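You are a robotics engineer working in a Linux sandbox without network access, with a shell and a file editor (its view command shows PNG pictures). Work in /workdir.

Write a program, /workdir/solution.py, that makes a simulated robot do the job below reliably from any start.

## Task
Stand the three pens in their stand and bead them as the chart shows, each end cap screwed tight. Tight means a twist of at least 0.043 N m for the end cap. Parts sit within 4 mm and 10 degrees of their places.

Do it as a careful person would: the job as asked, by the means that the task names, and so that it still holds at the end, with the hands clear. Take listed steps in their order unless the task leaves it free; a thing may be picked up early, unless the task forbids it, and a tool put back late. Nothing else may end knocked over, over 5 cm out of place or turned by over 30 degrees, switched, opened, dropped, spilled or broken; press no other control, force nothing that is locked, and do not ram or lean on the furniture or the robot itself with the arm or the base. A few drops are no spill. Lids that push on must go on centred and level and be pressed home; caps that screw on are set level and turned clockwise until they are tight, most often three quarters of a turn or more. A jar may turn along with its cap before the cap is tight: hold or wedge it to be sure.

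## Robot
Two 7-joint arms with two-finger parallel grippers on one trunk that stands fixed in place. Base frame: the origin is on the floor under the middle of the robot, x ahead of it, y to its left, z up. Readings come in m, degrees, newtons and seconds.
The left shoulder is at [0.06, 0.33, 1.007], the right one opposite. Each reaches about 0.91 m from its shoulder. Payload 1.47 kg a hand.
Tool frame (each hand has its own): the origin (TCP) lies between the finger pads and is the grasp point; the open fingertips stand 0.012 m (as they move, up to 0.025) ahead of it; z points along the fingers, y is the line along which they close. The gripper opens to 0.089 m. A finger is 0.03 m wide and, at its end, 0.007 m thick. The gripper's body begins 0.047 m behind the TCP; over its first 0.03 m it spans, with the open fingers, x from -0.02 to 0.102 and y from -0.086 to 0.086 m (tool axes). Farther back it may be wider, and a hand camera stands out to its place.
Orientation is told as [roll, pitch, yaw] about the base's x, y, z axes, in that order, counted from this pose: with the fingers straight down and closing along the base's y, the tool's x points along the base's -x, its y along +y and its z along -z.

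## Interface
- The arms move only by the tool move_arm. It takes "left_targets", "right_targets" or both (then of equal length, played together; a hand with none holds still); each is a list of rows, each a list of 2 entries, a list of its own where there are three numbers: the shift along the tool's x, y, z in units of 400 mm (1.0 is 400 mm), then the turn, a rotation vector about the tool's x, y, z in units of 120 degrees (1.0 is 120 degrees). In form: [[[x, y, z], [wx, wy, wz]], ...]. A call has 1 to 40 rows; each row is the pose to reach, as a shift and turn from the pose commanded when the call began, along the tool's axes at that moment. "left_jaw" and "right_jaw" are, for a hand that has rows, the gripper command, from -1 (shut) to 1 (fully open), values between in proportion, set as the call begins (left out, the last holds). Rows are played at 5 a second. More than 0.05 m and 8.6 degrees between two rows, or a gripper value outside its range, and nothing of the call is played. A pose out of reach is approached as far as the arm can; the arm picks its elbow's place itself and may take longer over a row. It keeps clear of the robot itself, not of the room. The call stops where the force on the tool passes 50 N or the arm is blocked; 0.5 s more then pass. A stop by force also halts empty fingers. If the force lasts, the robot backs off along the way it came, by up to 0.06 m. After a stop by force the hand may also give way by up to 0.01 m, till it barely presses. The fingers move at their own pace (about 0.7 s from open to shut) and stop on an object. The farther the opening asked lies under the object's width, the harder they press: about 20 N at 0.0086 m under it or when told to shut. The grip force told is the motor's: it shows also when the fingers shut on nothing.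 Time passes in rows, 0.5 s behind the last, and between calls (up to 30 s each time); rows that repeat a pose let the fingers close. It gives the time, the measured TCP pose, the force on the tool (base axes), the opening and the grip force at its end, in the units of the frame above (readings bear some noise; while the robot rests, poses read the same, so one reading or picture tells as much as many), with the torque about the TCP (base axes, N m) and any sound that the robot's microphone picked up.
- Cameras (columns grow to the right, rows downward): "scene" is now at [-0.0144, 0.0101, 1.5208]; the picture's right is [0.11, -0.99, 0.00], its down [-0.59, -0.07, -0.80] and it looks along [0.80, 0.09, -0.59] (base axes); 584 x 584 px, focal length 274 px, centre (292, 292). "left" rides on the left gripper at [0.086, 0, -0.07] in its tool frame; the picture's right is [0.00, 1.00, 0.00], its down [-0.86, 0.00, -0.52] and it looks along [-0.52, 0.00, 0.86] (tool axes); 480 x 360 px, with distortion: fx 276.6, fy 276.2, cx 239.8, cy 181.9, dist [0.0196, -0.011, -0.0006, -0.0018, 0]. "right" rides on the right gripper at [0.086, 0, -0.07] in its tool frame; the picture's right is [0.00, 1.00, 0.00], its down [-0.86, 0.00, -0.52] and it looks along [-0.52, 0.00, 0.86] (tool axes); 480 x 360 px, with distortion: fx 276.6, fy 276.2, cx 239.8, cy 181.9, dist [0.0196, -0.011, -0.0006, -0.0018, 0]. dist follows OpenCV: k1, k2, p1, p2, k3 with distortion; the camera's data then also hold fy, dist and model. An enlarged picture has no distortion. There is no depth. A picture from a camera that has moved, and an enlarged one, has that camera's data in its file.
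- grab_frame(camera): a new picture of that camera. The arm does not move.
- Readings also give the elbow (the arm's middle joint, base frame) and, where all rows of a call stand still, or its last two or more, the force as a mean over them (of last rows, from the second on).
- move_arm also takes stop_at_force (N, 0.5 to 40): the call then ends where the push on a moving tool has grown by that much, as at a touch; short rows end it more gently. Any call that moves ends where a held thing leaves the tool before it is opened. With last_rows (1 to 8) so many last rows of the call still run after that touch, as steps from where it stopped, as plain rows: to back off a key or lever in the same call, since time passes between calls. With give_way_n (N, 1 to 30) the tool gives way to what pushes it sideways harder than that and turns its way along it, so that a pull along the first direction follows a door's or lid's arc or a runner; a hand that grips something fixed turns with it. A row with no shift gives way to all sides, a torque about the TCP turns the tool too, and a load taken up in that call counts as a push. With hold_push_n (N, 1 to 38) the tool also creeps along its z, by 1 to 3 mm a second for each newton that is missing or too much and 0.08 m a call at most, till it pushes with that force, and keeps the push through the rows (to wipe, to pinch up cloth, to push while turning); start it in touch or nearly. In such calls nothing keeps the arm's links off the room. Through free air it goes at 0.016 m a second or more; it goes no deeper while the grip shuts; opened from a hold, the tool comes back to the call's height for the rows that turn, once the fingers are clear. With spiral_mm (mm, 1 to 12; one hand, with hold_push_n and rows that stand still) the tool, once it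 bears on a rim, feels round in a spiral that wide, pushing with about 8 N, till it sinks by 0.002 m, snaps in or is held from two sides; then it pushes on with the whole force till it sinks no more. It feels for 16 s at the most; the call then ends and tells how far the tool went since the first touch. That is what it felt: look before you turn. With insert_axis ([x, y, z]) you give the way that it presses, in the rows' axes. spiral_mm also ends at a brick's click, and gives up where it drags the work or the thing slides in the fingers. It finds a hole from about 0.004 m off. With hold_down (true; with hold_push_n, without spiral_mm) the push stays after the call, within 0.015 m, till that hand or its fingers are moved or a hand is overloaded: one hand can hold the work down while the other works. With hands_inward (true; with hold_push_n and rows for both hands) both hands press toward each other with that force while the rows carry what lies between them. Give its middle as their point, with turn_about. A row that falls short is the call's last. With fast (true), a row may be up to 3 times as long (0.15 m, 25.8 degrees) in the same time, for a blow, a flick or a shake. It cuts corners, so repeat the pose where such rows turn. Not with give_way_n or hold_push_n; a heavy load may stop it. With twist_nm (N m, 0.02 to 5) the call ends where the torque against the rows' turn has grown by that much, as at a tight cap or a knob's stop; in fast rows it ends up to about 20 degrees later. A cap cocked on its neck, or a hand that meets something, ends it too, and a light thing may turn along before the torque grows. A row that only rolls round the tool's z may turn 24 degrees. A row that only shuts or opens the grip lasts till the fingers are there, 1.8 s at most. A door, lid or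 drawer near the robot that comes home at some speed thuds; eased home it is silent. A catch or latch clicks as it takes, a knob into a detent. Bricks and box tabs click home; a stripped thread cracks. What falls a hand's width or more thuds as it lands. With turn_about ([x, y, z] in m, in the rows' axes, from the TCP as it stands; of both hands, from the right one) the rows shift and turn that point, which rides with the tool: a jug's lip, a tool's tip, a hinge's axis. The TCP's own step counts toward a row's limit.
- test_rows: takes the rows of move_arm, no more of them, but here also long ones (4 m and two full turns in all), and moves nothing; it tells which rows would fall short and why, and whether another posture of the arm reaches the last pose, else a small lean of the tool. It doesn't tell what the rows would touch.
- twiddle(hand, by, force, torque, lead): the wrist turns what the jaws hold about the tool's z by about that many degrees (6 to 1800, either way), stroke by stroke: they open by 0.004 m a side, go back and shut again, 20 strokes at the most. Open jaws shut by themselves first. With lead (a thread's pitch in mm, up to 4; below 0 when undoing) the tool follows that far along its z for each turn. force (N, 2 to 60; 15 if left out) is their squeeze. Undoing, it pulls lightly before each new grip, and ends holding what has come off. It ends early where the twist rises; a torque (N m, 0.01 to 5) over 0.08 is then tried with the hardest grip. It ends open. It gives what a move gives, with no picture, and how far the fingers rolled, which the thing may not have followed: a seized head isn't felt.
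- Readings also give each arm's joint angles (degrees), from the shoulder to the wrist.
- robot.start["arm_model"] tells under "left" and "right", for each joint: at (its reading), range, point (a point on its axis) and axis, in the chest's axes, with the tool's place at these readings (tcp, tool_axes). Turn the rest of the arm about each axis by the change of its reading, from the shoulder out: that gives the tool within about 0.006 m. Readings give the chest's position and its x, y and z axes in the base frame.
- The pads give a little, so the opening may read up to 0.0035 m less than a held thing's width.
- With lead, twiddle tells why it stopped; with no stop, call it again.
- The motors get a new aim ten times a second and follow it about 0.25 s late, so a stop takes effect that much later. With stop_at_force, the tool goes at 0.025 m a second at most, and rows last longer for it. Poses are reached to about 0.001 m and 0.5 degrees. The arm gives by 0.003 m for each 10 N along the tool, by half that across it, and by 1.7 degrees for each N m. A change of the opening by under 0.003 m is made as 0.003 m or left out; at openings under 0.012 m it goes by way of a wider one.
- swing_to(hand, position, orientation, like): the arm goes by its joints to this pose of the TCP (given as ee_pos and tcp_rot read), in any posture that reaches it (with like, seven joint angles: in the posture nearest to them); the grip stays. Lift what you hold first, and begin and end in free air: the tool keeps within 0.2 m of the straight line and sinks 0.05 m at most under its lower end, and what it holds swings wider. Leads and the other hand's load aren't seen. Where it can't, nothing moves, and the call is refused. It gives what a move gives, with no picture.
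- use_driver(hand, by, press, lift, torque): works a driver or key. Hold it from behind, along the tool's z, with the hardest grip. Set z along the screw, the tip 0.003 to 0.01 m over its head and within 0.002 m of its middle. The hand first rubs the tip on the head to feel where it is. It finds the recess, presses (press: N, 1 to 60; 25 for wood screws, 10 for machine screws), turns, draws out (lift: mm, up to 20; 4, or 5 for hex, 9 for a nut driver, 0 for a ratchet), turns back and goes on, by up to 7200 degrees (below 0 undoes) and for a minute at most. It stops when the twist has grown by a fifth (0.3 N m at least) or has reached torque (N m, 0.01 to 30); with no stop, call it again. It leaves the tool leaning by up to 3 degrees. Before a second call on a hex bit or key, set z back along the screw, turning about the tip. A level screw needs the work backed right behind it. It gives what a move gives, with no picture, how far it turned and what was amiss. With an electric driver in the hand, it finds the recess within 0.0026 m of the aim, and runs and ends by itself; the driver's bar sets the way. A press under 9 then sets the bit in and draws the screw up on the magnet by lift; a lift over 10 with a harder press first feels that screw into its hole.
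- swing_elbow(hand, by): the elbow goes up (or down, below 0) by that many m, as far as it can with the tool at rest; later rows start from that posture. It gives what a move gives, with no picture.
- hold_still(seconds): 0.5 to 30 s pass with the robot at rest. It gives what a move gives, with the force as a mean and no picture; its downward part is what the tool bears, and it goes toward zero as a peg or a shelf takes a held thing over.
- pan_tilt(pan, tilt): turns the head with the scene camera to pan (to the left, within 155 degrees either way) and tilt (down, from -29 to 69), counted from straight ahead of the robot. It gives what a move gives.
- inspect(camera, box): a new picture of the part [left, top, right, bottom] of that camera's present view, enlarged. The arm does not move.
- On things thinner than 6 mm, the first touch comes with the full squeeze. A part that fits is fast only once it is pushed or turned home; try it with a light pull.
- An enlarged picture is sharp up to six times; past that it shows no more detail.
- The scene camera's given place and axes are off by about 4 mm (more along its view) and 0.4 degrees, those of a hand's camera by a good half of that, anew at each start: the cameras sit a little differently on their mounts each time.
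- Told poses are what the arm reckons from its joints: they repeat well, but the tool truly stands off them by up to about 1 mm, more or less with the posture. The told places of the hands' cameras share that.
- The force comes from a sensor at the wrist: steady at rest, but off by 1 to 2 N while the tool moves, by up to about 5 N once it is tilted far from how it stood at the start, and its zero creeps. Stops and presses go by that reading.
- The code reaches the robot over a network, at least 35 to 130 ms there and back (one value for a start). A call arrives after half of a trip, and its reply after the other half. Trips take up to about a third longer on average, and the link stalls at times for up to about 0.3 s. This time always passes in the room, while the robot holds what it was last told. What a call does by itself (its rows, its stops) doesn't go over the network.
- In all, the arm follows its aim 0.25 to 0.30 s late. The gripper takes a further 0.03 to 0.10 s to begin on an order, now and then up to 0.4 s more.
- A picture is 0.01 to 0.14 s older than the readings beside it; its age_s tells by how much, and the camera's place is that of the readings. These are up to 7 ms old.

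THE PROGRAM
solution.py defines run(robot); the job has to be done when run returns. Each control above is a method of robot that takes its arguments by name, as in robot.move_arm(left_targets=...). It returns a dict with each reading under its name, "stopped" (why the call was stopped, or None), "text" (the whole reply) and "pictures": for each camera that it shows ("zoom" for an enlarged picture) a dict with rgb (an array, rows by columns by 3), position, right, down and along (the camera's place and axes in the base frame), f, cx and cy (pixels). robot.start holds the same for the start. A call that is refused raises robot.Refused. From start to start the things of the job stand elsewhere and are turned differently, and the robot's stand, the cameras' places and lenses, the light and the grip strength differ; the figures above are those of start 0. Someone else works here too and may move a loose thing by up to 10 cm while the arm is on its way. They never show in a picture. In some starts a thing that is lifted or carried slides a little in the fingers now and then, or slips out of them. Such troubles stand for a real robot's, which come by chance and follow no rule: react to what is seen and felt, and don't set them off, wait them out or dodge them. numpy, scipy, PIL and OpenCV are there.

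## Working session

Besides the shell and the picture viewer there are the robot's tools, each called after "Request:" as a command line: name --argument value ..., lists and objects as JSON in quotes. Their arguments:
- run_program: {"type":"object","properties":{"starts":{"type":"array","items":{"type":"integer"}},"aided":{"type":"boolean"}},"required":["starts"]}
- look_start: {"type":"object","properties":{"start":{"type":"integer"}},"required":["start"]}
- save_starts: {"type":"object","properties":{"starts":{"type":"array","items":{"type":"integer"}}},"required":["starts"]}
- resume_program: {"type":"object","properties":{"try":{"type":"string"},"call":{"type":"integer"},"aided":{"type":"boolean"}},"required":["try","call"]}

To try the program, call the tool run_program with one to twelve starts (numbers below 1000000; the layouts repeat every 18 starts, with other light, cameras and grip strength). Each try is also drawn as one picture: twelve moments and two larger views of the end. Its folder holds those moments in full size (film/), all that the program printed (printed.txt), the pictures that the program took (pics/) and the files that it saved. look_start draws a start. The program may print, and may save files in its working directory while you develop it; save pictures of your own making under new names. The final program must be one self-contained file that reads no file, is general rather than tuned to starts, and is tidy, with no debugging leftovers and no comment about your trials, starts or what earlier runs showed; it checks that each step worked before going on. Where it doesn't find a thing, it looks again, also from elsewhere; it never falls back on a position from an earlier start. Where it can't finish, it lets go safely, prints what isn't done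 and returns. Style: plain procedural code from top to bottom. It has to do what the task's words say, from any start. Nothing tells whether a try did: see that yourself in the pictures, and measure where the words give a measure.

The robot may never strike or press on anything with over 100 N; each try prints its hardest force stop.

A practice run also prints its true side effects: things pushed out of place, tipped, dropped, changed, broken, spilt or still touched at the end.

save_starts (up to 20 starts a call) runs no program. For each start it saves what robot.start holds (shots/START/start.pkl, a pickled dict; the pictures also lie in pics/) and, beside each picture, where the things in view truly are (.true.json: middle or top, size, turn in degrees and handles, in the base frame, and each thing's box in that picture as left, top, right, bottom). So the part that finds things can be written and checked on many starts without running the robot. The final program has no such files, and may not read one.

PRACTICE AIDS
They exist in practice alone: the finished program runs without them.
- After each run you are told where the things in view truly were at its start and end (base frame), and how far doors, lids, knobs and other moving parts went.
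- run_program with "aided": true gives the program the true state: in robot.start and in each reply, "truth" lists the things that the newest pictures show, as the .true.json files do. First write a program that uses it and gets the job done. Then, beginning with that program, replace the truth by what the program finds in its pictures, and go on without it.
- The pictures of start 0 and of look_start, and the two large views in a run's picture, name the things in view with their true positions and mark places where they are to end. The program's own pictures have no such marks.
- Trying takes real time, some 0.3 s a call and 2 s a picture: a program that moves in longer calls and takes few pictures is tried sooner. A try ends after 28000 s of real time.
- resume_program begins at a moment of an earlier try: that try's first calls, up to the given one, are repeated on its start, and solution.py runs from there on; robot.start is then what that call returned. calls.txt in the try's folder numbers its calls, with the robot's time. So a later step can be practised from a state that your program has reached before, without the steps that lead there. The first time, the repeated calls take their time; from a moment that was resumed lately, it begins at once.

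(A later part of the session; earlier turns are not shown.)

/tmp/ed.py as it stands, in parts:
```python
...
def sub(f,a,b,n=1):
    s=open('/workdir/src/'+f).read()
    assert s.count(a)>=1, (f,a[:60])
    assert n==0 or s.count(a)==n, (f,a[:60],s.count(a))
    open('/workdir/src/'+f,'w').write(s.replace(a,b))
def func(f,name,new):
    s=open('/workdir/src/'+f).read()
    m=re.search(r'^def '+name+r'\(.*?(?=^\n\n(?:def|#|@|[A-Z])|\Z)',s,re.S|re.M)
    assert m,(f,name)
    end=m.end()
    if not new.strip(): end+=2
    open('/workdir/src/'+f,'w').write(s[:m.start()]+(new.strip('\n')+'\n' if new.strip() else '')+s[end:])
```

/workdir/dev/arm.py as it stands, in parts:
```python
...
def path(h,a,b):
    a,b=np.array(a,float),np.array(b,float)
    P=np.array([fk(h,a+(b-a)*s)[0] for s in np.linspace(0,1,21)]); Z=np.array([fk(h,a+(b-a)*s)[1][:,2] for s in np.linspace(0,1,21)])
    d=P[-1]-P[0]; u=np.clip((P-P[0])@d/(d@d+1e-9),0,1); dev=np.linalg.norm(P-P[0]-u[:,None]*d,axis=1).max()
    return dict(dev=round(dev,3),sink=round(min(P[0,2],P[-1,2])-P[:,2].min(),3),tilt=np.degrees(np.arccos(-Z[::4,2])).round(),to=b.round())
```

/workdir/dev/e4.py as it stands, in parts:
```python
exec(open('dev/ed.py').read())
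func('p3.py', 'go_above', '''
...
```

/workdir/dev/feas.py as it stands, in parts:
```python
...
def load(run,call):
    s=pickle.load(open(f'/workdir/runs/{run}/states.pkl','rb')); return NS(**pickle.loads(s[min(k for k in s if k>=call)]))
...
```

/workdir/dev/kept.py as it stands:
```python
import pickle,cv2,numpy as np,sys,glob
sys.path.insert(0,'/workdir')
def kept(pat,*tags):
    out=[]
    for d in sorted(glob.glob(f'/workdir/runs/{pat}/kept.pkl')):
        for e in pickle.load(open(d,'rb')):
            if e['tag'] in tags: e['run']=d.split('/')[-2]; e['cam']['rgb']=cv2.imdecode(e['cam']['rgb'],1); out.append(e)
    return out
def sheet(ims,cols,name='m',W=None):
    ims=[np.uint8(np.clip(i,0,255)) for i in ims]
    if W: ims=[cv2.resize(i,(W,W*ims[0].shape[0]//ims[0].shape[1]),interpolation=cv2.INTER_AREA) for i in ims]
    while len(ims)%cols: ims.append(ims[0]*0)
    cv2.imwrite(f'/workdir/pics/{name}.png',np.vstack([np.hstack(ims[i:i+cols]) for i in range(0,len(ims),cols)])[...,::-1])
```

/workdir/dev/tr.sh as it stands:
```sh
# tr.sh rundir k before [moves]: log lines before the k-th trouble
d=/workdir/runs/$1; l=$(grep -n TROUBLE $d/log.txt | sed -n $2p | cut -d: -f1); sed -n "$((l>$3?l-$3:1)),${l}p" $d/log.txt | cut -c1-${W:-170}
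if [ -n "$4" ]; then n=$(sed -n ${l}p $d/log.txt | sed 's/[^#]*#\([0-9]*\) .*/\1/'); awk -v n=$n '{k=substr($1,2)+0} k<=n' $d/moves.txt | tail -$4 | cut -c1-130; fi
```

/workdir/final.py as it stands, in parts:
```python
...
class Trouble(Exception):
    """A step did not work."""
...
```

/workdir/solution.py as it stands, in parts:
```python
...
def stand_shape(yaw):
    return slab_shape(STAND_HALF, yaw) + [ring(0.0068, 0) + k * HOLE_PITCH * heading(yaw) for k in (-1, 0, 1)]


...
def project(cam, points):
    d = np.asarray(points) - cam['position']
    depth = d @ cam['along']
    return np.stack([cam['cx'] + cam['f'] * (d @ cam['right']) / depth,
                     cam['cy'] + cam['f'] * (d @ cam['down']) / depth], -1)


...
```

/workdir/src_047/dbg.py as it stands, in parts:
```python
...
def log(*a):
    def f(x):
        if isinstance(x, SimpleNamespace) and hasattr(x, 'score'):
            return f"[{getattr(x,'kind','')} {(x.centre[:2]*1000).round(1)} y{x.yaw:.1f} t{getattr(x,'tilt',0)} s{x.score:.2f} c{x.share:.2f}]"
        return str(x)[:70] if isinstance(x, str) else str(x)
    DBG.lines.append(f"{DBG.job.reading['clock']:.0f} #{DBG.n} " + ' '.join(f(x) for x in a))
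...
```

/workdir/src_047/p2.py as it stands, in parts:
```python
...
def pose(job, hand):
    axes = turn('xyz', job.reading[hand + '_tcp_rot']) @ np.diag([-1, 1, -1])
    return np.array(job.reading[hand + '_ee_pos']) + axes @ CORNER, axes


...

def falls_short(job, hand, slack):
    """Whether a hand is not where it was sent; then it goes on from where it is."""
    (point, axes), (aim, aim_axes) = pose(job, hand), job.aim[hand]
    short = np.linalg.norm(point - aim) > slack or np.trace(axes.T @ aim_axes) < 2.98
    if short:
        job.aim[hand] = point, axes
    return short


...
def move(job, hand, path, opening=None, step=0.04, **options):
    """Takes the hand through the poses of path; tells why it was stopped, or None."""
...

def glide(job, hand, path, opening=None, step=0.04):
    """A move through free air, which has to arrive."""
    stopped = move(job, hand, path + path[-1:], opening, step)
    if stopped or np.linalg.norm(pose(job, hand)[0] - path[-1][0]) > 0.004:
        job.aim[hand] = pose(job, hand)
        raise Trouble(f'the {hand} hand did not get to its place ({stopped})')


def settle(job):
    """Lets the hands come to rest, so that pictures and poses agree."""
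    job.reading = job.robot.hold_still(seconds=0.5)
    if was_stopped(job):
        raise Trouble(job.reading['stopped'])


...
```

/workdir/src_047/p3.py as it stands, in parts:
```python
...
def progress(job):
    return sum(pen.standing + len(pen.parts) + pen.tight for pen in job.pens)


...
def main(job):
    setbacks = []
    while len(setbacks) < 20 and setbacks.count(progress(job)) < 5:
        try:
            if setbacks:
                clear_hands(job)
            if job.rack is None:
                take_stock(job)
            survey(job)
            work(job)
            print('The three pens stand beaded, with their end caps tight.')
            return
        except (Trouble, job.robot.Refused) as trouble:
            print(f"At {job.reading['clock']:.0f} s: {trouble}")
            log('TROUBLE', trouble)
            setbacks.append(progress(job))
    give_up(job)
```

Request:
run_program --starts '[135,153,171,120,138,130,136,141,127,134]'

```text
start 135: the program ran to its end; ended at 1843 s after 1202 calls; force stops 0; side effects: none; picture: runs/047_start135/film.png
truly, at the start (base frame, m): pen stand middle [0.803, -0.124, 0.771], turned 173.0 degrees; pink pen middle [0.753, 0.212, 0.771], turned 0.0 degrees; pink round bead middle [0.772, -0.34, 0.758], turned -91.0 degrees; gold spacer bead middle [0.568, 0.181, 0.754], turned -127.0 degrees; white cube bead middle [0.621, -0.383, 0.757], turned -90.0 degrees; gold spacer bead middle [0.623, -0.183, 0.754], turned -130.0 degrees; pink round bead middle [0.576, 0.363, 0.748], turned 72.0 degrees; teal pen middle [0.797, 0.212, 0.771], turned 0.0 degrees; gold spacer bead middle [0.75, -0.224, 0.754], turned -40.0 degrees; teal round bead middle [0.664, 0.142, 0.758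], turned -153.0 degrees; yellow cube bead middle [0.673, -0.383, 0.757], turned -90.0 degrees; white round bead middle [0.621, -0.273, 0.758], turned -59.0 degrees; gold spacer bead middle [0.75, -0.276, 0.754], turned 35.0 degrees; purple pen middle [0.709, 0.212, 0.771], turned 0.0 degrees; purple round bead middle [0.673, -0.333, 0.758], turned -90.0 degrees; blue barrel bead middle [0.621, -0.333, 0.762], turned -90.0 degrees
truly, at the end (base frame, m): pen stand middle [0.782, -0.113, 0.771], turned 173.0 degrees; pink pen middle [0.846, -0.119, 0.833], turned -95.0 degrees; pink round bead middle [0.846, -0.115, 0.895], turned -42.0 degrees; gold spacer bead middle [0.723, -0.108, 0.899], turned -148.0 degrees; white cube bead middle [0.846, -0.116, 0.871], turned -53.0 degrees; gold spacer bead middle [0.785, -0.109, 0.899], turned -97.0 degrees; pink round bead middle [0.846, -0.117, 0.846], turned -62.0 degrees; teal pen middle [0.783, -0.111, 0.833], turned -76.0 degrees; gold spacer bead middle [0.846, -0.116, 0.883], turned -6.0 degrees; teal round bead middle [0.784, -0.11, 0.855], turned 152.0 degrees; yellow cube bead middle [0.784, -0.11, 0.871], turned -48.0 degrees; white round bead middle [0.785, -0.109, 0.887], turned -25.0 degrees; gold spacer bead middle [0.846, -0.117, 0.859], turned 82.0 degrees; purple pen middle [0.72, -0.107, 0.833], turned -33.0 degrees; purple round bead middle [0.721, -0.107, 0.846], turned -70.0 degrees; blue barrel bead middle [0.721, -0.107, 0.866], turned -70.0 degrees
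At 1334 s: the hand does not see the stand
At 1372 s: the hand does not see the stand
At 1412 s: the hand does not see the stand
The three pens stand beaded, with their end caps tight.
done -0.423 [(6, True), (6, True), (5, True)]

start 153: the program ran to its end; ended at 1789 s after 1108 calls; force stops 0; side effects: none; picture: runs/047_start153/film.png
truly, at the start (base frame, m): pen stand middle [0.803, -0.124, 0.771], turned 173.0 degrees; pink pen middle [0.753, 0.212, 0.771], turned 0.0 degrees; pink round bead middle [0.772, -0.34, 0.758], turned -91.0 degrees; gold spacer bead middle [0.568, 0.181, 0.754], turned -127.0 degrees; white cube bead middle [0.621, -0.383, 0.757], turned -90.0 degrees; gold spacer bead middle [0.623, -0.183, 0.754], turned -130.0 degrees; pink round bead middle [0.576, 0.363, 0.748], turned 72.0 degrees; teal pen middle [0.797, 0.212, 0.771], turned 0.0 degrees; gold spacer bead middle [0.75, -0.224, 0.754], turned -40.0 degrees; teal round bead middle [0.664, 0.142, 0.758], turned -153.0 degrees; yellow cube bead middle [0.673, -0.383, 0.757], turned -90.0 degrees; white round bead middle [0.621, -0.273, 0.758], turned -59.0 degrees; gold spacer bead middle [0.75, -0.276, 0.754], turned 35.0 degrees; purple pen middle [0.709, 0.212, 0.771], turned 0.0 degrees; purple round bead middle [0.673, -0.333, 0.758], turned -90.0 degrees; blue barrel bead middle [0.621, -0.333, 0.762], turned -90.0 degrees
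truly, at the end (base frame, m): pen stand middle [0.78, -0.125, 0.771], turned 177.0 degrees; pink pen middle [0.844, -0.126, 0.833], turned -71.0 degrees; pink round bead middle [0.843, -0.125, 0.846], turned -45.0 degrees; gold spacer bead middle [0.718, -0.12, 0.899], turned -151.0 degrees; white cube bead middle [0.843, -0.124, 0.871], turned -43.0 degrees; gold spacer bead middle [0.784, -0.123, 0.899], turned -69.0 degrees; pink round bead middle [0.842, -0.123, 0.895], turned -48.0 degrees; teal pen middle [0.781, -0.124, 0.833], turned -62.0 degrees; gold spacer bead middle [0.782, -0.124, 0.842], turned 34.0 degrees; teal round bead middle [0.783, -0.124, 0.855], turned 167.0 degrees; yellow cube bead middle [0.783, -0.124, 0.871], turned -28.0 degrees; white round bead middle [0.783, -0.124, 0.887], turned -4.0 degrees; gold spacer bead middle [0.843, -0.125, 0.859], turned 83.0 degrees; purple pen middle [0.716, -0.121, 0.833], turned -38.0 degrees; purple round bead middle [0.717, -0.12, 0.846], turned -74.0 degrees; blue barrel bead middle [0.717, -0.121, 0.866], turned -74.0 degrees
The three pens stand beaded, with their end caps tight.
done -0.389 [(6, True), (6, True), (5, True)]

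start 171: the program ran to its end; ended at 1424 s after 911 calls; force stops 0; side effects: none; picture: runs/047_start171/film.png
truly, at the start (base frame, m): pen stand middle [0.803, -0.124, 0.771], turned 173.0 degrees; pink pen middle [0.753, 0.212, 0.771], turned 0.0 degrees; pink round bead middle [0.772, -0.34, 0.758], turned -91.0 degrees; gold spacer bead middle [0.568, 0.181, 0.754], turned -127.0 degrees; white cube bead middle [0.621, -0.383, 0.757], turned -90.0 degrees; gold spacer bead middle [0.623, -0.183, 0.754], turned -130.0 degrees; pink round bead middle [0.576, 0.363, 0.748], turned 72.0 degrees; teal pen middle [0.797, 0.212, 0.771], turned 0.0 degrees; gold spacer bead middle [0.75, -0.224, 0.754], turned -40.0 degrees; teal round bead middle [0.664, 0.142, 0.758], turned -153.0 degrees; yellow cube bead middle [0.673, -0.383, 0.757], turned -90.0 degrees; white round bead middle [0.621, -0.273, 0.758], turned -59.0 degrees; gold spacer bead middle [0.75, -0.276, 0.754], turned 35.0 degrees; purple pen middle [0.709, 0.212, 0.771], turned 0.0 degrees; purple round bead middle [0.673, -0.333, 0.758], turned -90.0 degrees; blue barrel bead middle [0.621, -0.333, 0.762], turned -90.0 degrees
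truly, at the end (base frame, m): pen stand middle [0.726, -0.088, 0.771], turned 174.0 degrees; pink pen middle [0.79, -0.093, 0.833], turned -66.0 degrees; pink round bead middle [0.789, -0.09, 0.895], turned -34.0 degrees; gold spacer bead middle [0.568, 0.181, 0.754], turned -127.0 degrees; white cube bead middle [0.789, -0.091, 0.871], turned -33.0 degrees; gold spacer bead middle [0.724, -0.087, 0.899], turned -70.0 degrees; pink round bead middle [0.789, -0.093, 0.846], turned -30.0 degrees; teal pen middle [0.725, -0.087, 0.833], turned -49.0 degrees; gold spacer bead middle [0.726, -0.087, 0.842], turned 32.0 degrees; teal round bead middle [0.725, -0.087, 0.855], turned -179.0 degrees; yellow cube bead middle [0.725, -0.087, 0.871], turned -18.0 degrees; white round bead middle [0.724, -0.088, 0.887], turned 1.0 degrees; gold spacer bead middle [0.789, -0.092, 0.859], turned 95.0 degrees; purple pen middle [0.661, -0.081, 0.833], turned -33.0 degrees; purple round bead middle [0.725, -0.348, 0.758], turned -89.0 degrees; blue barrel bead middle [0.621, -0.333, 0.762], turned -90.0 degrees
At 1304 s: the fingers missed the purple round
At 1340 s: the right hand did not get to its place (None)
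At 1344 s: the right hand did not get to its place (None)
At 1396 s: the right hand did not get to its place (None)
At 1404 s: the right hand did not get to its place (None)
Not done for the purple pen: thread a purple round, thread a blue barrel, thread a white round, thread a gold spacer, screw its end cap tight
Not done: put the stand back in its place
done -0.4621 [(6, True), (6, True), (0, False)]

start 120: the program ran to its end; ended at 1760 s after 1139 calls; force stops 0; side effects: none; picture: runs/047_start120/film.png
truly, at the start (base frame, m): pen stand middle [0.79, 0.002, 0.771], turned 43.0 degrees; pink pen middle [0.753, 0.312, 0.771], turned 0.0 degrees; pink round bead middle [0.717, -0.23, 0.758], turned -178.0 degrees; gold spacer bead middle [0.565, 0.429, 0.744], turned 13.0 degrees; white cube bead middle [0.621, -0.283, 0.757], turned -90.0 degrees; gold spacer bead middle [0.626, -0.169, 0.754], turned 11.0 degrees; pink round bead middle [0.641, 0.442, 0.748], turned -80.0 degrees; teal pen middle [0.797, 0.312, 0.771], turned 0.0 degrees; gold spacer bead middle [0.634, -0.117, 0.754], turned -106.0 degrees; teal round bead middle [0.661, 0.197, 0.758], turned -54.0 degrees; yellow cube bead middle [0.673, -0.283, 0.757], turned -90.0 degrees; white round bead middle [0.659, -0.077, 0.758], turned -170.0 degrees; gold spacer bead middle [0.716, -0.156, 0.754], turned -23.0 degrees; purple pen middle [0.709, 0.312, 0.771], turned 0.0 degrees; purple round bead middle [0.673, -0.233, 0.758], turned -90.0 degrees; blue barrel bead middle [0.621, -0.233, 0.762], turned -90.0 degrees
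truly, at the end (base frame, m): pen stand middle [0.766, 0.001, 0.771], turned 56.0 degrees; pink pen middle [0.801, 0.054, 0.833], turned -20.0 degrees; pink round bead middle [0.8, 0.053, 0.846], turned 168.0 degrees; gold spacer bead middle [0.762, 0.002, 0.899], turned 43.0 degrees; white cube bead middle [0.799, 0.052, 0.871], turned -87.0 degrees; gold spacer bead middle [0.799, 0.052, 0.883], turned -3.0 degrees; pink round bead middle [0.798, 0.052, 0.895], turned -45.0 degrees; teal pen middle [0.764, 0.002, 0.833], turned -45.0 degrees; gold spacer bead middle [0.764, 0.002, 0.842], turned -128.0 degrees; teal round bead middle [0.764, 0.002, 0.855], turned -68.0 degrees; yellow cube bead middle [0.763, 0.002, 0.871], turned -94.0 degrees; white round bead middle [0.73, -0.058, 0.886], turned 168.0 degrees; gold spacer bead middle [0.799, 0.052, 0.859], turned -47.0 degrees; purple pen middle [0.73, -0.055, 0.833], turned -34.0 degrees; purple round bead middle [0.73, -0.056, 0.846], turned -69.0 degrees; blue barrel bead middle [0.73, -0.057, 0.866], turned -81.0 degrees
The three pens stand beaded, with their end caps tight.
done -0.3669 [(6, True), (6, True), (5, True)]

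start 138: the program ran to its end; ended at 1724 s after 1196 calls; force stops 0; side effects: none; picture: runs/047_start138/film.png
truly, at the start (base frame, m): pen stand middle [0.79, 0.002, 0.771], turned 43.0 degrees; pink pen middle [0.753, 0.312, 0.771], turned 0.0 degrees; pink round bead middle [0.717, -0.23, 0.758], turned -178.0 degrees; gold spacer bead middle [0.565, 0.429, 0.744], turned 13.0 degrees; white cube bead middle [0.621, -0.283, 0.757], turned -90.0 degrees; gold spacer bead middle [0.626, -0.169, 0.754], turned 11.0 degrees; pink round bead middle [0.641, 0.442, 0.748], turned -80.0 degrees; teal pen middle [0.797, 0.312, 0.771], turned 0.0 degrees; gold spacer bead middle [0.634, -0.117, 0.754], turned -106.0 degrees; teal round bead middle [0.661, 0.197, 0.758], turned -54.0 degrees; yellow cube bead middle [0.673, -0.283, 0.757], turned -90.0 degrees; white round bead middle [0.659, -0.077, 0.758], turned -170.0 degrees; gold spacer bead middle [0.716, -0.156, 0.754], turned -23.0 degrees; purple pen middle [0.709, 0.312, 0.771], turned 0.0 degrees; purple round bead middle [0.673, -0.233, 0.758], turned -90.0 degrees; blue barrel bead middle [0.621, -0.233, 0.762], turned -90.0 degrees
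truly, at the end (base frame, m): pen stand middle [0.765, 0.003, 0.771], turned 52.0 degrees; pink pen middle [0.802, 0.055, 0.833], turned -14.0 degrees; pink round bead middle [0.801, 0.056, 0.846], turned -177.0 degrees; gold spacer bead middle [0.728, -0.05, 0.899], turned 37.0 degrees; gold spacer bead middle [0.799, 0.056, 0.883], turned -3.0 degrees; pink round bead middle [0.799, 0.056, 0.895], turned -45.0 degrees; teal pen middle [0.765, 0.005, 0.833], turned -49.0 degrees; gold spacer bead middle [0.766, 0.008, 0.899], turned -151.0 degrees; teal round bead middle [0.766, 0.007, 0.855], turned -74.0 degrees; yellow cube bead middle [0.766, 0.007, 0.871], turned -102.0 degrees; white round bead middle [0.728, -0.05, 0.886], turned 171.0 degrees; gold spacer bead middle [0.801, 0.056, 0.859], turned -34.0 degrees; purple pen middle [0.726, -0.049, 0.833], turned -33.0 degrees; purple round bead middle [0.726, -0.05, 0.846], turned -43.0 degrees; blue barrel bead middle [0.727, -0.05, 0.866], turned -79.0 degrees; white round bead middle [0.766, 0.008, 0.887], turned 146.0 degrees
The three pens stand beaded, with their end caps tight.
done -0.38 [(6, True), (6, True), (5, True)]

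start 130: the program ran to its end; ended at 1556 s after 1070 calls; force stops 0; side effects: none; picture: runs/047_start130/film.png
truly, at the start (base frame, m): pen stand middle [0.807, 0.021, 0.771], turned -90.0 degrees; pink pen middle [0.761, 0.302, 0.771], turned 0.0 degrees; pink round bead middle [0.726, -0.237, 0.758], turned -168.0 degrees; gold spacer bead middle [0.566, 0.401, 0.747], turned -89.0 degrees; white cube bead middle [0.631, -0.294, 0.757], turned -90.0 degrees; gold spacer bead middle [0.631, -0.084, 0.754], turned -60.0 degrees; pink round bead middle [0.546, 0.16, 0.748], turned -62.0 degrees; teal pen middle [0.805, 0.302, 0.771], turned 0.0 degrees; gold spacer bead middle [0.711, -0.122, 0.754], turned -40.0 degrees; teal round bead middle [0.622, 0.402, 0.758], turned 70.0 degrees; yellow cube bead middle [0.683, -0.294, 0.757], turned -90.0 degrees; white round bead middle [0.816, -0.164, 0.758], turned 22.0 degrees; gold spacer bead middle [0.633, -0.132, 0.754], turned 127.0 degrees; purple pen middle [0.717, 0.301, 0.771], turned 0.0 degrees; purple round bead middle [0.683, -0.244, 0.758], turned -90.0 degrees; blue barrel bead middle [0.631, -0.244, 0.762], turned -90.0 degrees
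truly, at the end (base frame, m): pen stand middle [0.808, 0.019, 0.771], turned -90.0 degrees; pink pen middle [0.806, 0.083, 0.833], turned -11.0 degrees; pink round bead middle [0.805, 0.082, 0.846], turned -146.0 degrees; gold spacer bead middle [0.806, -0.046, 0.899], turned -50.0 degrees; white cube bead middle [0.804, 0.082, 0.871], turned -53.0 degrees; gold spacer bead middle [0.803, 0.02, 0.899], turned -57.0 degrees; pink round bead middle [0.804, 0.081, 0.895], turned -72.0 degrees; teal pen middle [0.806, 0.02, 0.833], turned -16.0 degrees; teal round bead middle [0.804, 0.02, 0.855], turned 50.0 degrees; yellow cube bead middle [0.804, 0.02, 0.871], turned -57.0 degrees; white round bead middle [0.803, 0.02, 0.887], turned 47.0 degrees; gold spacer bead middle [0.804, 0.082, 0.883], turned 144.0 degrees; purple pen middle [0.807, -0.046, 0.833], turned -31.0 degrees; purple round bead middle [0.807, -0.046, 0.846], turned -75.0 degrees; blue barrel bead middle [0.806, -0.046, 0.866], turned -88.0 degrees; white round bead middle [0.806, -0.046, 0.887], turned 155.0 degrees
The three pens stand beaded, with their end caps tight.
done -0.3669 [(6, True), (6, True), (5, True)]

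start 136: the program ran to its end; ended at 1639 s after 1073 calls; force stops 0; side effects: none; picture: runs/047_start136/film.png
truly, at the start (base frame, m): pen stand middle [0.771, 0.027, 0.771], turned 94.0 degrees; pink pen middle [0.753, 0.312, 0.771], turned 0.0 degrees; pink round bead middle [0.73, -0.226, 0.758], turned 119.0 degrees; gold spacer bead middle [0.666, 0.168, 0.754], turned -16.0 degrees; white cube bead middle [0.621, -0.283, 0.757], turned -90.0 degrees; gold spacer bead middle [0.732, -0.103, 0.754], turned 66.0 degrees; pink round bead middle [0.624, 0.441, 0.748], turned -15.0 degrees; teal pen middle [0.797, 0.312, 0.771], turned 0.0 degrees; gold spacer bead middle [0.635, -0.079, 0.754], turned 112.0 degrees; teal round bead middle [0.617, 0.148, 0.758], turned -42.0 degrees; yellow cube bead middle [0.673, -0.283, 0.757], turned -90.0 degrees; white round bead middle [0.647, -0.167, 0.758], turned -10.0 degrees; gold spacer bead middle [0.71, -0.138, 0.754], turned -176.0 degrees; purple pen middle [0.709, 0.312, 0.771], turned 0.0 degrees; purple round bead middle [0.673, -0.233, 0.758], turned -90.0 degrees; blue barrel bead middle [0.621, -0.233, 0.762], turned -90.0 degrees
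truly, at the end (base frame, m): pen stand middle [0.771, 0.028, 0.771], turned 94.0 degrees; pink pen middle [0.764, 0.092, 0.833], turned -18.0 degrees; pink round bead middle [0.763, 0.091, 0.846], turned 139.0 degrees; gold spacer bead middle [0.774, -0.035, 0.899], turned -49.0 degrees; gold spacer bead middle [0.765, 0.03, 0.899], turned 97.0 degrees; pink round bead middle [0.761, 0.09, 0.895], turned 178.0 degrees; teal pen middle [0.768, 0.029, 0.833], turned -40.0 degrees; gold spacer bead middle [0.768, 0.03, 0.842], turned 124.0 degrees; teal round bead middle [0.767, 0.03, 0.855], turned -42.0 degrees; yellow cube bead middle [0.766, 0.03, 0.871], turned -63.0 degrees; white round bead middle [0.765, 0.03, 0.887], turned -2.0 degrees; gold spacer bead middle [0.761, 0.09, 0.883], turned -163.0 degrees; purple pen middle [0.775, -0.036, 0.833], turned -31.0 degrees; purple round bead middle [0.774, -0.035, 0.846], turned -73.0 degrees; blue barrel bead middle [0.775, -0.036, 0.866], turned -82.0 degrees; white round bead middle [0.774, -0.035, 0.887], turned -118.0 degrees
The three pens stand beaded, with their end caps tight.
done -0.3631 [(6, True), (6, True), (5, True)]

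start 141: the program ran to its end; ended at 1545 s after 1015 calls; force stops 0; side effects: none; picture: runs/047_start141/film.png
truly, at the start (base frame, m): pen stand middle [0.798, -0.018, 0.771], turned -90.0 degrees; pink pen middle [0.753, 0.262, 0.771], turned 0.0 degrees; pink round bead middle [0.74, -0.384, 0.758], turned -49.0 degrees; gold spacer bead middle [0.66, 0.172, 0.754], turned -85.0 degrees; white cube bead middle [0.621, -0.333, 0.757], turned -90.0 degrees; gold spacer bead middle [0.619, -0.228, 0.754], turned 15.0 degrees; pink round bead middle [0.543, 0.168, 0.749], turned -62.0 degrees; teal pen middle [0.797, 0.262, 0.771], turned 0.0 degrees; gold spacer bead middle [0.664, -0.153, 0.754], turned 95.0 degrees; teal round bead middle [0.59, 0.107, 0.758], turned -66.0 degrees; yellow cube bead middle [0.673, -0.333, 0.757], turned -90.0 degrees; white round bead middle [0.695, -0.193, 0.758], turned -1.0 degrees; gold spacer bead middle [0.763, -0.194, 0.754], turned -108.0 degrees; purple pen middle [0.709, 0.262, 0.771], turned 0.0 degrees; purple round bead middle [0.673, -0.283, 0.758], turned -90.0 degrees; blue barrel bead middle [0.621, -0.283, 0.762], turned -90.0 degrees
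truly, at the end (base frame, m): pen stand middle [0.799, -0.014, 0.771], turned -90.0 degrees; pink pen middle [0.797, 0.05, 0.833], turned -11.0 degrees; gold spacer bead middle [0.796, 0.049, 0.859], turned -84.0 degrees; gold spacer bead middle [0.801, -0.015, 0.842], turned 6.0 degrees; pink round bead middle [0.795, 0.049, 0.895], turned -73.0 degrees; teal pen middle [0.801, -0.015, 0.833], turned -52.0 degrees; gold spacer bead middle [0.804, -0.017, 0.899], turned 78.0 degrees; teal round bead middle [0.802, -0.016, 0.855], turned -79.0 degrees; yellow cube bead middle [0.803, -0.016, 0.871], turned -77.0 degrees; white round bead middle [0.803, -0.016, 0.887], turned -12.0 degrees; gold spacer bead middle [0.795, 0.049, 0.883], turned -78.0 degrees; purple pen middle [0.799, -0.078, 0.833], turned -47.0 degrees; purple round bead middle [0.799, -0.078, 0.846], turned -95.0 degrees; blue barrel bead middle [0.798, -0.078, 0.866], turned -95.0 degrees; white round bead middle [0.798, -0.077, 0.887], turned -49.0 degrees; gold spacer bead middle [0.798, -0.077, 0.899], turned 26.0 degrees
The three pens stand beaded, with their end caps tight.
done -0.392 [(6, True), (6, True), (5, True)]

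start 127: the program ran to its end; ended at 1632 s after 1068 calls; force stops 0; side effects: none; picture: runs/047_start127/film.png
truly, at the start (base frame, m): pen stand middle [0.775, -0.083, 0.771], turned 94.0 degrees; pink pen middle [0.753, 0.212, 0.771], turned 0.0 degrees; pink round bead middle [0.749, -0.33, 0.758], turned 130.0 degrees; gold spacer bead middle [0.657, 0.04, 0.754], turned 34.0 degrees; white cube bead middle [0.621, -0.383, 0.757], turned -90.0 degrees; gold spacer bead middle [0.687, -0.269, 0.754], turned -151.0 degrees; pink round bead middle [0.579, 0.046, 0.758], turned 100.0 degrees; teal pen middle [0.797, 0.212, 0.771], turned 0.0 degrees; gold spacer bead middle [0.638, -0.202, 0.754], turned -90.0 degrees; teal round bead middle [0.636, 0.153, 0.758], turned 30.0 degrees; yellow cube bead middle [0.673, -0.383, 0.757], turned -90.0 degrees; white round bead middle [0.672, -0.173, 0.758], turned 93.0 degrees; gold spacer bead middle [0.706, -0.216, 0.754], turned 10.0 degrees; purple pen middle [0.709, 0.212, 0.771], turned 0.0 degrees; purple round bead middle [0.673, -0.333, 0.758], turned -90.0 degrees; blue barrel bead middle [0.621, -0.333, 0.762], turned -90.0 degrees
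truly, at the end (base frame, m): pen stand middle [0.772, -0.082, 0.771], turned 94.0 degrees; pink pen middle [0.767, -0.02, 0.833], turned -32.0 degrees; pink round bead middle [0.766, -0.02, 0.846], turned 146.0 degrees; gold spacer bead middle [0.771, -0.084, 0.842], turned 59.0 degrees; gold spacer bead middle [0.767, -0.02, 0.859], turned -140.0 degrees; pink round bead middle [0.766, -0.022, 0.895], turned 101.0 degrees; teal pen middle [0.771, -0.084, 0.833], turned -51.0 degrees; gold spacer bead middle [0.766, -0.021, 0.883], turned -88.0 degrees; teal round bead middle [0.77, -0.085, 0.855], turned 28.0 degrees; yellow cube bead middle [0.77, -0.085, 0.871], turned -70.0 degrees; white round bead middle [0.77, -0.085, 0.887], turned 99.0 degrees; gold spacer bead middle [0.769, -0.086, 0.899], turned 20.0 degrees; purple pen middle [0.775, -0.146, 0.833], turned -32.0 degrees; purple round bead middle [0.775, -0.146, 0.846], turned -74.0 degrees; blue barrel bead middle [0.774, -0.146, 0.866], turned -74.0 degrees; white round bead middle [0.774, -0.145, 0.887], turned -9.0 degrees
The three pens stand beaded, with their end caps tight.
done -0.429 [(6, True), (6, True), (5, True)]

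start 134: the program ran to its end; ended at 1553 s after 1021 calls; force stops 0; side effects: none; picture: runs/047_start134/film.png
truly, at the start (base frame, m): pen stand middle [0.798, -0.018, 0.771], turned -90.0 degrees; pink pen middle [0.753, 0.262, 0.771], turned 0.0 degrees; pink round bead middle [0.737, -0.37, 0.758], turned -82.0 degrees; gold spacer bead middle [0.59, 0.09, 0.754], turned 73.0 degrees; white cube bead middle [0.621, -0.333, 0.757], turned -90.0 degrees; gold spacer bead middle [0.756, -0.197, 0.754], turned -119.0 degrees; pink round bead middle [0.553, 0.356, 0.748], turned 143.0 degrees; teal pen middle [0.797, 0.262, 0.771], turned 0.0 degrees; gold spacer bead middle [0.703, -0.132, 0.754], turned -50.0 degrees; teal round bead middle [0.62, 0.153, 0.758], turned -131.0 degrees; yellow cube bead middle [0.673, -0.333, 0.757], turned -90.0 degrees; white round bead middle [0.641, -0.144, 0.758], turned -96.0 degrees; gold spacer bead middle [0.759, -0.149, 0.754], turned -46.0 degrees; purple pen middle [0.709, 0.262, 0.771], turned 0.0 degrees; purple round bead middle [0.673, -0.283, 0.758], turned -90.0 degrees; blue barrel bead middle [0.621, -0.283, 0.762], turned -90.0 degrees
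truly, at the end (base frame, m): pen stand middle [0.797, -0.015, 0.771], turned -90.0 degrees; pink pen middle [0.795, 0.049, 0.833], turned -23.0 degrees; gold spacer bead middle [0.794, -0.078, 0.899], turned 74.0 degrees; gold spacer bead middle [0.793, 0.048, 0.859], turned -116.0 degrees; pink round bead middle [0.792, 0.047, 0.895], turned 125.0 degrees; teal pen middle [0.799, -0.014, 0.833], turned -52.0 degrees; gold spacer bead middle [0.8, -0.014, 0.842], turned -60.0 degrees; teal round bead middle [0.8, -0.014, 0.855], turned -138.0 degrees; yellow cube bead middle [0.801, -0.014, 0.871], turned -75.0 degrees; white round bead middle [0.801, -0.013, 0.887], turned -102.0 degrees; gold spacer bead middle [0.802, -0.013, 0.899], turned -77.0 degrees; purple pen middle [0.796, -0.079, 0.833], turned -33.0 degrees; purple round bead middle [0.796, -0.079, 0.846], turned -100.0 degrees; blue barrel bead middle [0.795, -0.078, 0.866], turned -77.0 degrees; white round bead middle [0.794, -0.078, 0.887], turned 39.0 degrees; gold spacer bead middle [0.792, 0.047, 0.883], turned 61.0 degrees
At 825 s: the fingers missed the gold spacer
The three pens stand beaded, with their end caps tight.
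done -0.3719 [(6, True), (6, True), (5, True)]
```

```bash
cd /workdir
grep -n -B4 -A30 -m1 TROUBLE runs/047_start171/log.txt | cut -c1-170; sh dev/tr.sh 047_start171 1 0 5;  sh dev/tr.sh 047_start171 3 0 9; sh dev/tr.sh 047_start171 5 0 8
```

```text
168-1299 #824 examine right purple round [purple round [ 671.5 -333.4] y70.0 t90 s0.81 c0.90] [-2.5 -2.7] 0.75
169-1299 #824 bore 0.41 (0, 70)
170-1299 #824 grasp 0.0030 0 [ 6.5  0.  -5. ]
171-1304 #827 pick purple round 0.0000 [-0.5 -0.2  0.5]
172:1304 #827 TROUBLE the fingers missed the purple round
173-1312 #841 parts blue barrel [ 623. -331.  763.] 0.61; purple round [ 724. -344.  759.] 0.56; gold spacer [568. 178. 755.] 0.52; white cube [ 797. -607.  748.] 0.46; w
174-1322 #845 examine right purple round [purple round [ 722.5 -347.7] y140.0 t90 s0.80 c0.90] [-1.8 -3.5] 0.70
175-1322 #845 bore 0.38 (0, 140)
176-1322 #845 grasp 0.0034 22 [ 6.5  0.  -5. ]
177-1328 #848 pick purple round 0.0168 [-0.1 -0.4  0.2]
178-1337 #854 stand right [ [722.7 -89.4] y-6.5 t0 s0.47 c1.00]
179-1340 #855 TROUBLE the right hand did not get to its place (None)
180-1343 #856 swing refused
181-1344 #857 TROUBLE the right hand did not get to its place (None)
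182-1369 #879 parts blue barrel [ 623. -331.  763.] 0.61; purple round [ 724. -345.  759.] 0.57; gold spacer [568. 178. 755.] 0.52; white round [ 829. -616.  749.] 0.47; 
183-1380 #883 examine right purple round [purple round [ 722.7 -348.5] y110.0 t90 s0.81 c0.90] [-1.5 -3.5] 0.69
184-1380 #883 bore 0.40 (0, 110)
185-1380 #883 grasp 0.0034 22 [ 6.5  0.  -5. ]
186-1386 #886 pick purple round 0.0168 [-0.6  0.   0.2]
187-1393 #892 stand right [ [723.7 -90. ] y-6.5 t0 s0.47 c1.00]
188-1396 #893 TROUBLE the right hand did not get to its place (None)
189-1399 #894 swing refused
190-1401 #895 swing refused
191-1404 #896 TROUBLE the right hand did not get to its place (None)
1304 #827 TROUBLE the fingers missed the purple round
#821 1295 swing right [ 0.666 -0.331  0.888] q[ -1  19   0 133   0 -19   0] e[ 0.2  -0.33  1.27] F[4.8, -1.5, 0.7] w0.0227
#822 1298 move_ right [ 0.666 -0.331  0.828] q[  0  29   0 132   0 -28   0] e[ 0.25 -0.33  1.24] F[4.5, -1.6, 0.7] w0.05
#825 1300 move_ right [ 0.662 -0.333  0.828] q[ -1  31   0 134  -1 -37   0] e[ 0.26 -0.33  1.23] F[5.0, -1.5, 0.9] w0.0267
#826 1303 move_ right [ 0.661 -0.334  0.778] q[ -1  40   0 131  -1 -43   0] e[ 0.29 -0.33  1.2 ] F[5.0, -1.8, 1.0] w0.0267
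#827 1304 move_ right [ 0.661 -0.334  0.778] q[ -1  40   0 131  -1 -43   0] e[ 0.29 -0.33  1.2 ] F[4.9, -1.8, 0.9] w0.0
1344 #857 TROUBLE the right hand did not get to its place (None)
#847 1327 move_ right [ 0.713 -0.352  0.777] q[-35  51  24 114 -38 -27  -5] e[ 0.28 -0.46  1.16] F[3.7, -1.0, 1.4] w0.0267
#848 1328 move_ right [ 0.713 -0.352  0.777] q[-35  51  24 114 -38 -27  -5] e[ 0.28 -0.46  1.16] F[3.8, -1.2, 1.5] w0.0168
#849 1330 move_ right [ 0.712 -0.351  0.808] q[-38  46  27 116 -39 -24  -3] e[ 0.27 -0.46  1.18] F[3.7, -1.1, 1.2] w0.0168
#850 1332 move_ right [ 0.714 -0.347  0.888] q[ -2  26   1 122  -1 -15   1] e[ 0.23 -0.34  1.25] F[4.5, -1.5, 0.6] w0.0168
#851 1333 swing right [ 0.592 -0.132  1.008] q[ 20  -3   0 137  -2  -1   2] e[ 0.09 -0.32  1.3 ] F[2.6, 0.7, 0.8] w0.0168
#852 1336 move_ right [ 0.594 -0.135  1.008] q[ 21  -3  -1 137   0  -1   0] e[ 0.09 -0.32  1.3 ] F[3.4, -1.1, 1.0] w0.0168
#855 1340 move_ right [ 0.578 -0.069  0.982] q[   5    5   14  122 -110   -3  107] e[ 0.14 -0.31  1.29] F[4.6, 0.9, 4.2] w0.0168
#856 1343 move_ right [ 0.581 -0.071  0.979] q[-56  20  79 127 -82  10  64] e[ 0.16 -0.39  1.28] F[3.0, -0.8, 1.1] w0.0168
#857 1344 move_ right [ 0.58  -0.071  1.004] q[-64  20  88 127 -73  13  56] e[ 0.15 -0.4   1.28] F[3.0, -1.0, 1.1] w0.0168
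1404 #896 TROUBLE the right hand did not get to its place (None)
#887 1387 move_ right [ 0.712 -0.352  0.807] q[-37  46  25 115 -43 -24   1] e[ 0.27 -0.46  1.18] F[3.7, -1.2, 1.3] w0.0168
#888 1389 move_ right [ 0.714 -0.348  0.888] q[ -1  26  -2 122  -5 -15   5] e[ 0.23 -0.33  1.25] F[4.5, -1.8, 0.6] w0.0168
#889 1390 swing right [ 0.592 -0.13   1.009] q[ 17  -3   4 137   1  -1  -1] e[ 0.09 -0.32  1.3 ] F[1.6, 2.3, 0.7] w0.0168
#890 1392 move_ right [ 0.594 -0.133  1.008] q[ 17  -3   3 137   2  -1  -1] e[ 0.09 -0.32  1.3 ] F[3.3, 0.5, 0.3] w0.0168
#893 1396 move_ right [ 0.58  -0.071  0.982] q[   5    6   14  121 -114   -3  111] e[ 0.14 -0.31  1.29] F[5.1, 0.0, 4.7] w0.0168
#894 1399 move_ right [ 0.581 -0.073  0.979] q[-56  19  78 127 -80  10  63] e[ 0.16 -0.39  1.28] F[3.2, -1.0, 1.3] w0.0168
#895 1401 move_ right [ 0.582 -0.071  1.004] q[-63  20  88 127 -70  13  54] e[ 0.15 -0.4   1.28] F[3.0, -1.0, 1.2] w0.0168
#896 1404 move_ right [ 0.713 -0.351  1.004] q[-66  30  68 112 -73  20  52] e[ 0.17 -0.46  1.25] F[4.7, -1.5, 0.8] w0.0168
```

```bash
cd /workdir; grep -n " stand \|TROUBLE" runs/047_start135/log.txt | tail -32 | cut -c1-100; for d in runs/04[27]_start*; do echo -n "$d "; grep -h "#[0-9]* stand " $d/log.txt | sed 's/.* s\([0-9.]*\) c.*/\1/' | sort -n | sed -n '1p;$p' | tr '\n' ' '; echo; done; sh dev/tr.sh 047_start134 1 3 3
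```

```text
20:80 #64 stand left [ [ 803. -123.] y-6.5 t0 s0.43 c1.00]
29:175 #118 stand right [ [ 801.  -121.7] y-6.5 t0 s0.48 c1.00]
31:198 #131 stand right [ [738.6 -99.2] y-6.5 t0 s0.49 c1.00]
33:203 #135 stand right [ [737.9 -98.6] y-6.5 t0 s0.49 c1.00]
35:223 #148 stand right [ [723.1 -92.8] y-6.5 t0 s0.48 c1.00]
39:257 #167 stand left [ [724.4 -92.1] y-7.0 t0 s0.41 c1.00]
44:306 #190 stand left [ [724.4 -92.1] y-6.5 t0 s0.41 c1.00]
54:368 #231 stand left [ [723.7 -91.4] y-7.0 t0 s0.46 c1.00]
62:415 #265 stand right [ [719.7 -86.1] y-6.5 t0 s0.42 c1.00]
72:456 #296 stand right [ [719.  -85.5] y-6.5 t0 s0.42 c1.00]
81:498 #327 stand right [ [723.  -96.2] y-7.5 t0 s0.43 c1.00]
91:540 #358 stand right [ [721.7 -91.6] y-7.0 t0 s0.42 c1.00]
100:588 #393 stand left [ [723.  -90.9] y-7.0 t0 s0.45 c1.00]
117:836 #537 stand right [ [719.7 -89.6] y-6.0 t0 s0.44 c1.00]
126:880 #570 stand left [ [721.  -89.6] y-6.0 t0 s0.47 c1.00]
136:927 #603 stand right [ [721.  -94.3] y-6.5 t0 s0.43 c1.00]
146:970 #634 stand right [ [719.7 -89.6] y-6.0 t0 s0.43 c1.00]
155:1012 #665 stand right [ [719.  -88.3] y-6.0 t0 s0.43 c1.00]
164:1060 #700 stand left [ [721.  -89.6] y-6.0 t0 s0.48 c1.00]
177:1293 #830 stand right [ [719.  -92.3] y-6.0 t0 s0.40 c1.00]
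185:1334 #859 stand right [ [719.6 -93. ] y-6.5 t0 s0.38 c1.00]
186:1334 #859 TROUBLE the hand does not see the stand
191:1372 #891 stand right [ [718. -88.] y-6.0 t0 s0.38 c1.00]
192:1372 #891 TROUBLE the hand does not see the stand
197:1412 #923 stand right [ [718.6 -88.7] y-6.0 t0 s0.37 c1.00]
198:1412 #923 TROUBLE the hand does not see the stand
203:1450 #955 stand right [ [720. -94.] y-6.5 t0 s0.39 c1.00]
214:1499 #988 stand left [ [720.  -88.6] y-6.0 t0 s0.44 c1.00]
224:1536 #1018 stand left [ [720.  -89.2] y-6.5 t0 s0.47 c1.00]
234:1592 #1059 stand left [ [720.  -89.2] y-6.5 t0 s0.44 c1.00]
245:1815 #1186 stand right [ [720.  -89.2] y-7.0 t0 s0.43 c1.00]
247:1838 #1199 stand right [ [ 780.4 -112.4] y-6.5 t0 s0.43 c1.00]
runs/042_start100 0.49 0.63 
runs/042_start101 0.53 0.70 
runs/042_start103 0.50 0.70 
runs/042_start104 0.56 0.70 
runs/042_start105 0.45 0.64 
runs/042_start106 0.53 0.69 
runs/042_start107 0.56 0.67 
runs/042_start112 0.54 0.64 
runs/042_start117 0.50 0.67 
runs/042_start95 0.54 0.63 
runs/047_start120 0.47 0.64 
runs/047_start127 0.51 0.68 
runs/047_start130 0.54 0.69 
runs/047_start134 0.47 0.70 
runs/047_start135 0.37 0.54 
runs/047_start136 0.54 0.65 
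runs/047_start138 0.56 0.73 
runs/047_start141 0.57 0.71 
runs/047_start153 0.47 0.61 
runs/047_start171 0.47 0.57 
819 #553 examine right gold spacer [gold spacer [ 759.2 -148.4] y0.0 t0 s0.87 c0.70] [ 1.2 -2.5] 0.54
819 #553 grasp 0.0018 -5 [ 4.5  0.  -1.6]
825 #556 pick gold spacer 0.0000 [-0.5 -0.3  0.5]
825 #556 TROUBLE the fingers missed the gold spacer
#554 821 move_ right [ 0.748 -0.151  0.827] q[ 22  44  -5 108   9 -24  -1] e[ 0.28 -0.25  1.18] F[0.8, 0.2, 0.1] w0.0232
#555 824 move_ right [ 0.747 -0.151  0.778] q[ 21  51  -4 105   9 -28   0] e[ 0.3  -0.24  1.15] F[0.3, 0.6, 1.5] w0.0232
#556 825 move_ right [ 0.747 -0.151  0.778] q[ 21  51  -4 105   9 -28   0] e[ 0.3  -0.24  1.15] F[-0.7, -0.3, 2.8] w0.0
```

```bash
cd /workdir; cat > dev/e5.py <<'EOF'
exec(open('dev/ed.py').read())
func('p2.py', 'falls_short', '''
def off_aim(job, hand, slack):
    (point, axes), (aim, aim_axes) = pose(job, hand), job.aim[hand]
    return np.linalg.norm(point - aim) > slack or np.trace(axes.T @ aim_axes) < 2.98


def falls_short(job, hand, slack):
    """Whether a hand, once at rest, is not where it was sent; then it goes on from where it is."""
    if off_aim(job, hand, slack):
        log('late', hand, slack)
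        settle(job)
    short = off_aim(job, hand, slack)
    if short:
        job.aim[hand] = pose(job, hand)
    return short
''')
func('p2.py', 'glide', '''
def glide(job, hand, path, opening=None, step=0.04):
    """A move through free air, which has to arrive; a near miss gets a second go."""
    for way in (path + path[-1:], path[-1:] * 2):
        stopped = move(job, hand, way, opening, step)
        if stopped or not all(map(np.allclose, job.aim[hand], path[-1])):
            break
        if not falls_short(job, hand, 0.004):
            return
    raise Trouble(f'the {hand} hand did not get to its place: {stopped or "it fell short"}')
''')
sub('p3.py', "while len(setbacks) < 20 and setbacks.count(progress(job)) < 5:", "while len(setbacks) < 30 and setbacks.count(progress(job)) < 8:")
EOF
python3 dev/e5.py; python3 dev/final.py; sh build.sh; ls runs/047_start135/pics | wc -l; grep -n "inspect" runs/047_start135/calls.txt | awk '$1+0>855 && $1+0<862'; ls runs/047_start135/pics | sort -n | tail -3; sed -n 1,3p runs/047_start135/calls.txt; grep -c "inspect\|grab" runs/047_start135/calls.txt
```

```text
unused top: set()
unused attrs: set()
1415 lines
388
859:859 1333.5 s inspect
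1255_zoom.png
1268_zoom.json
1268_zoom.png
1 3.5 s swing_to
2 6.9 s swing_to
3 8.0 s pan_tilt
191
```

```bash
cd /workdir; cat > dev/stand_pics.py <<'EOF'
import re,glob,json,cv2,numpy as np,os
def stand_pics(run):
    d=f'/workdir/runs/{run}'
    calls=[int(l.split()[0]) for l in open(d+'/calls.txt') if 'inspect' in l]
    pics=sorted(glob.glob(d+'/pics/*_zoom.png'),key=lambda f:int(os.path.basename(f).split('_')[0]))
    assert len(calls)==len(pics),(len(calls),len(pics))
    at=dict(zip(calls,pics)); out=[]
    for l in open(d+'/log.txt'):
        m=re.match(r'\d+ #(\d+) stand (\w+) \[ \[ *([-\d.]+) +([-\d.]+) *\] y([-\d.]+) t0 s([\d.]+)',l)
        if m:
            f=at[int(m[1])]; cam={k:np.array(v) for k,v in json.load(open(f[:-3]+'json')).items()}
            cam['rgb']=np.float32(cv2.imread(f)[...,::-1])
            out.append(dict(n=int(m[1]),hand=m[2],xy=np.array([float(m[3]),float(m[4])])/1000,yaw=float(m[5]),score=float(m[6]),cam=cam))
    return out
EOF
python3 - <<'EOF'
exec(open('dev/kept.py').read()); exec(open('dev/stand_pics.py').read())
import solution as S
o={e['n']:e for e in stand_pics('047_start135')}
ims=[]
for n in (859,327,988):
    e=o[n]; cam=e['cam']; im=cam['rgb'].copy()
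    c=np.r_[e['xy'],S.STAND_Z]
    for b in S.stand_shape(e['yaw']):
        cv2.polylines(im,[cv2.convexHull(np.int32(S.project(cam,c+b)))],True,(0,255,0),1)
    ims.append(im)
sheet(ims,3,W=440)
EOF
```

```text
(no output)
```

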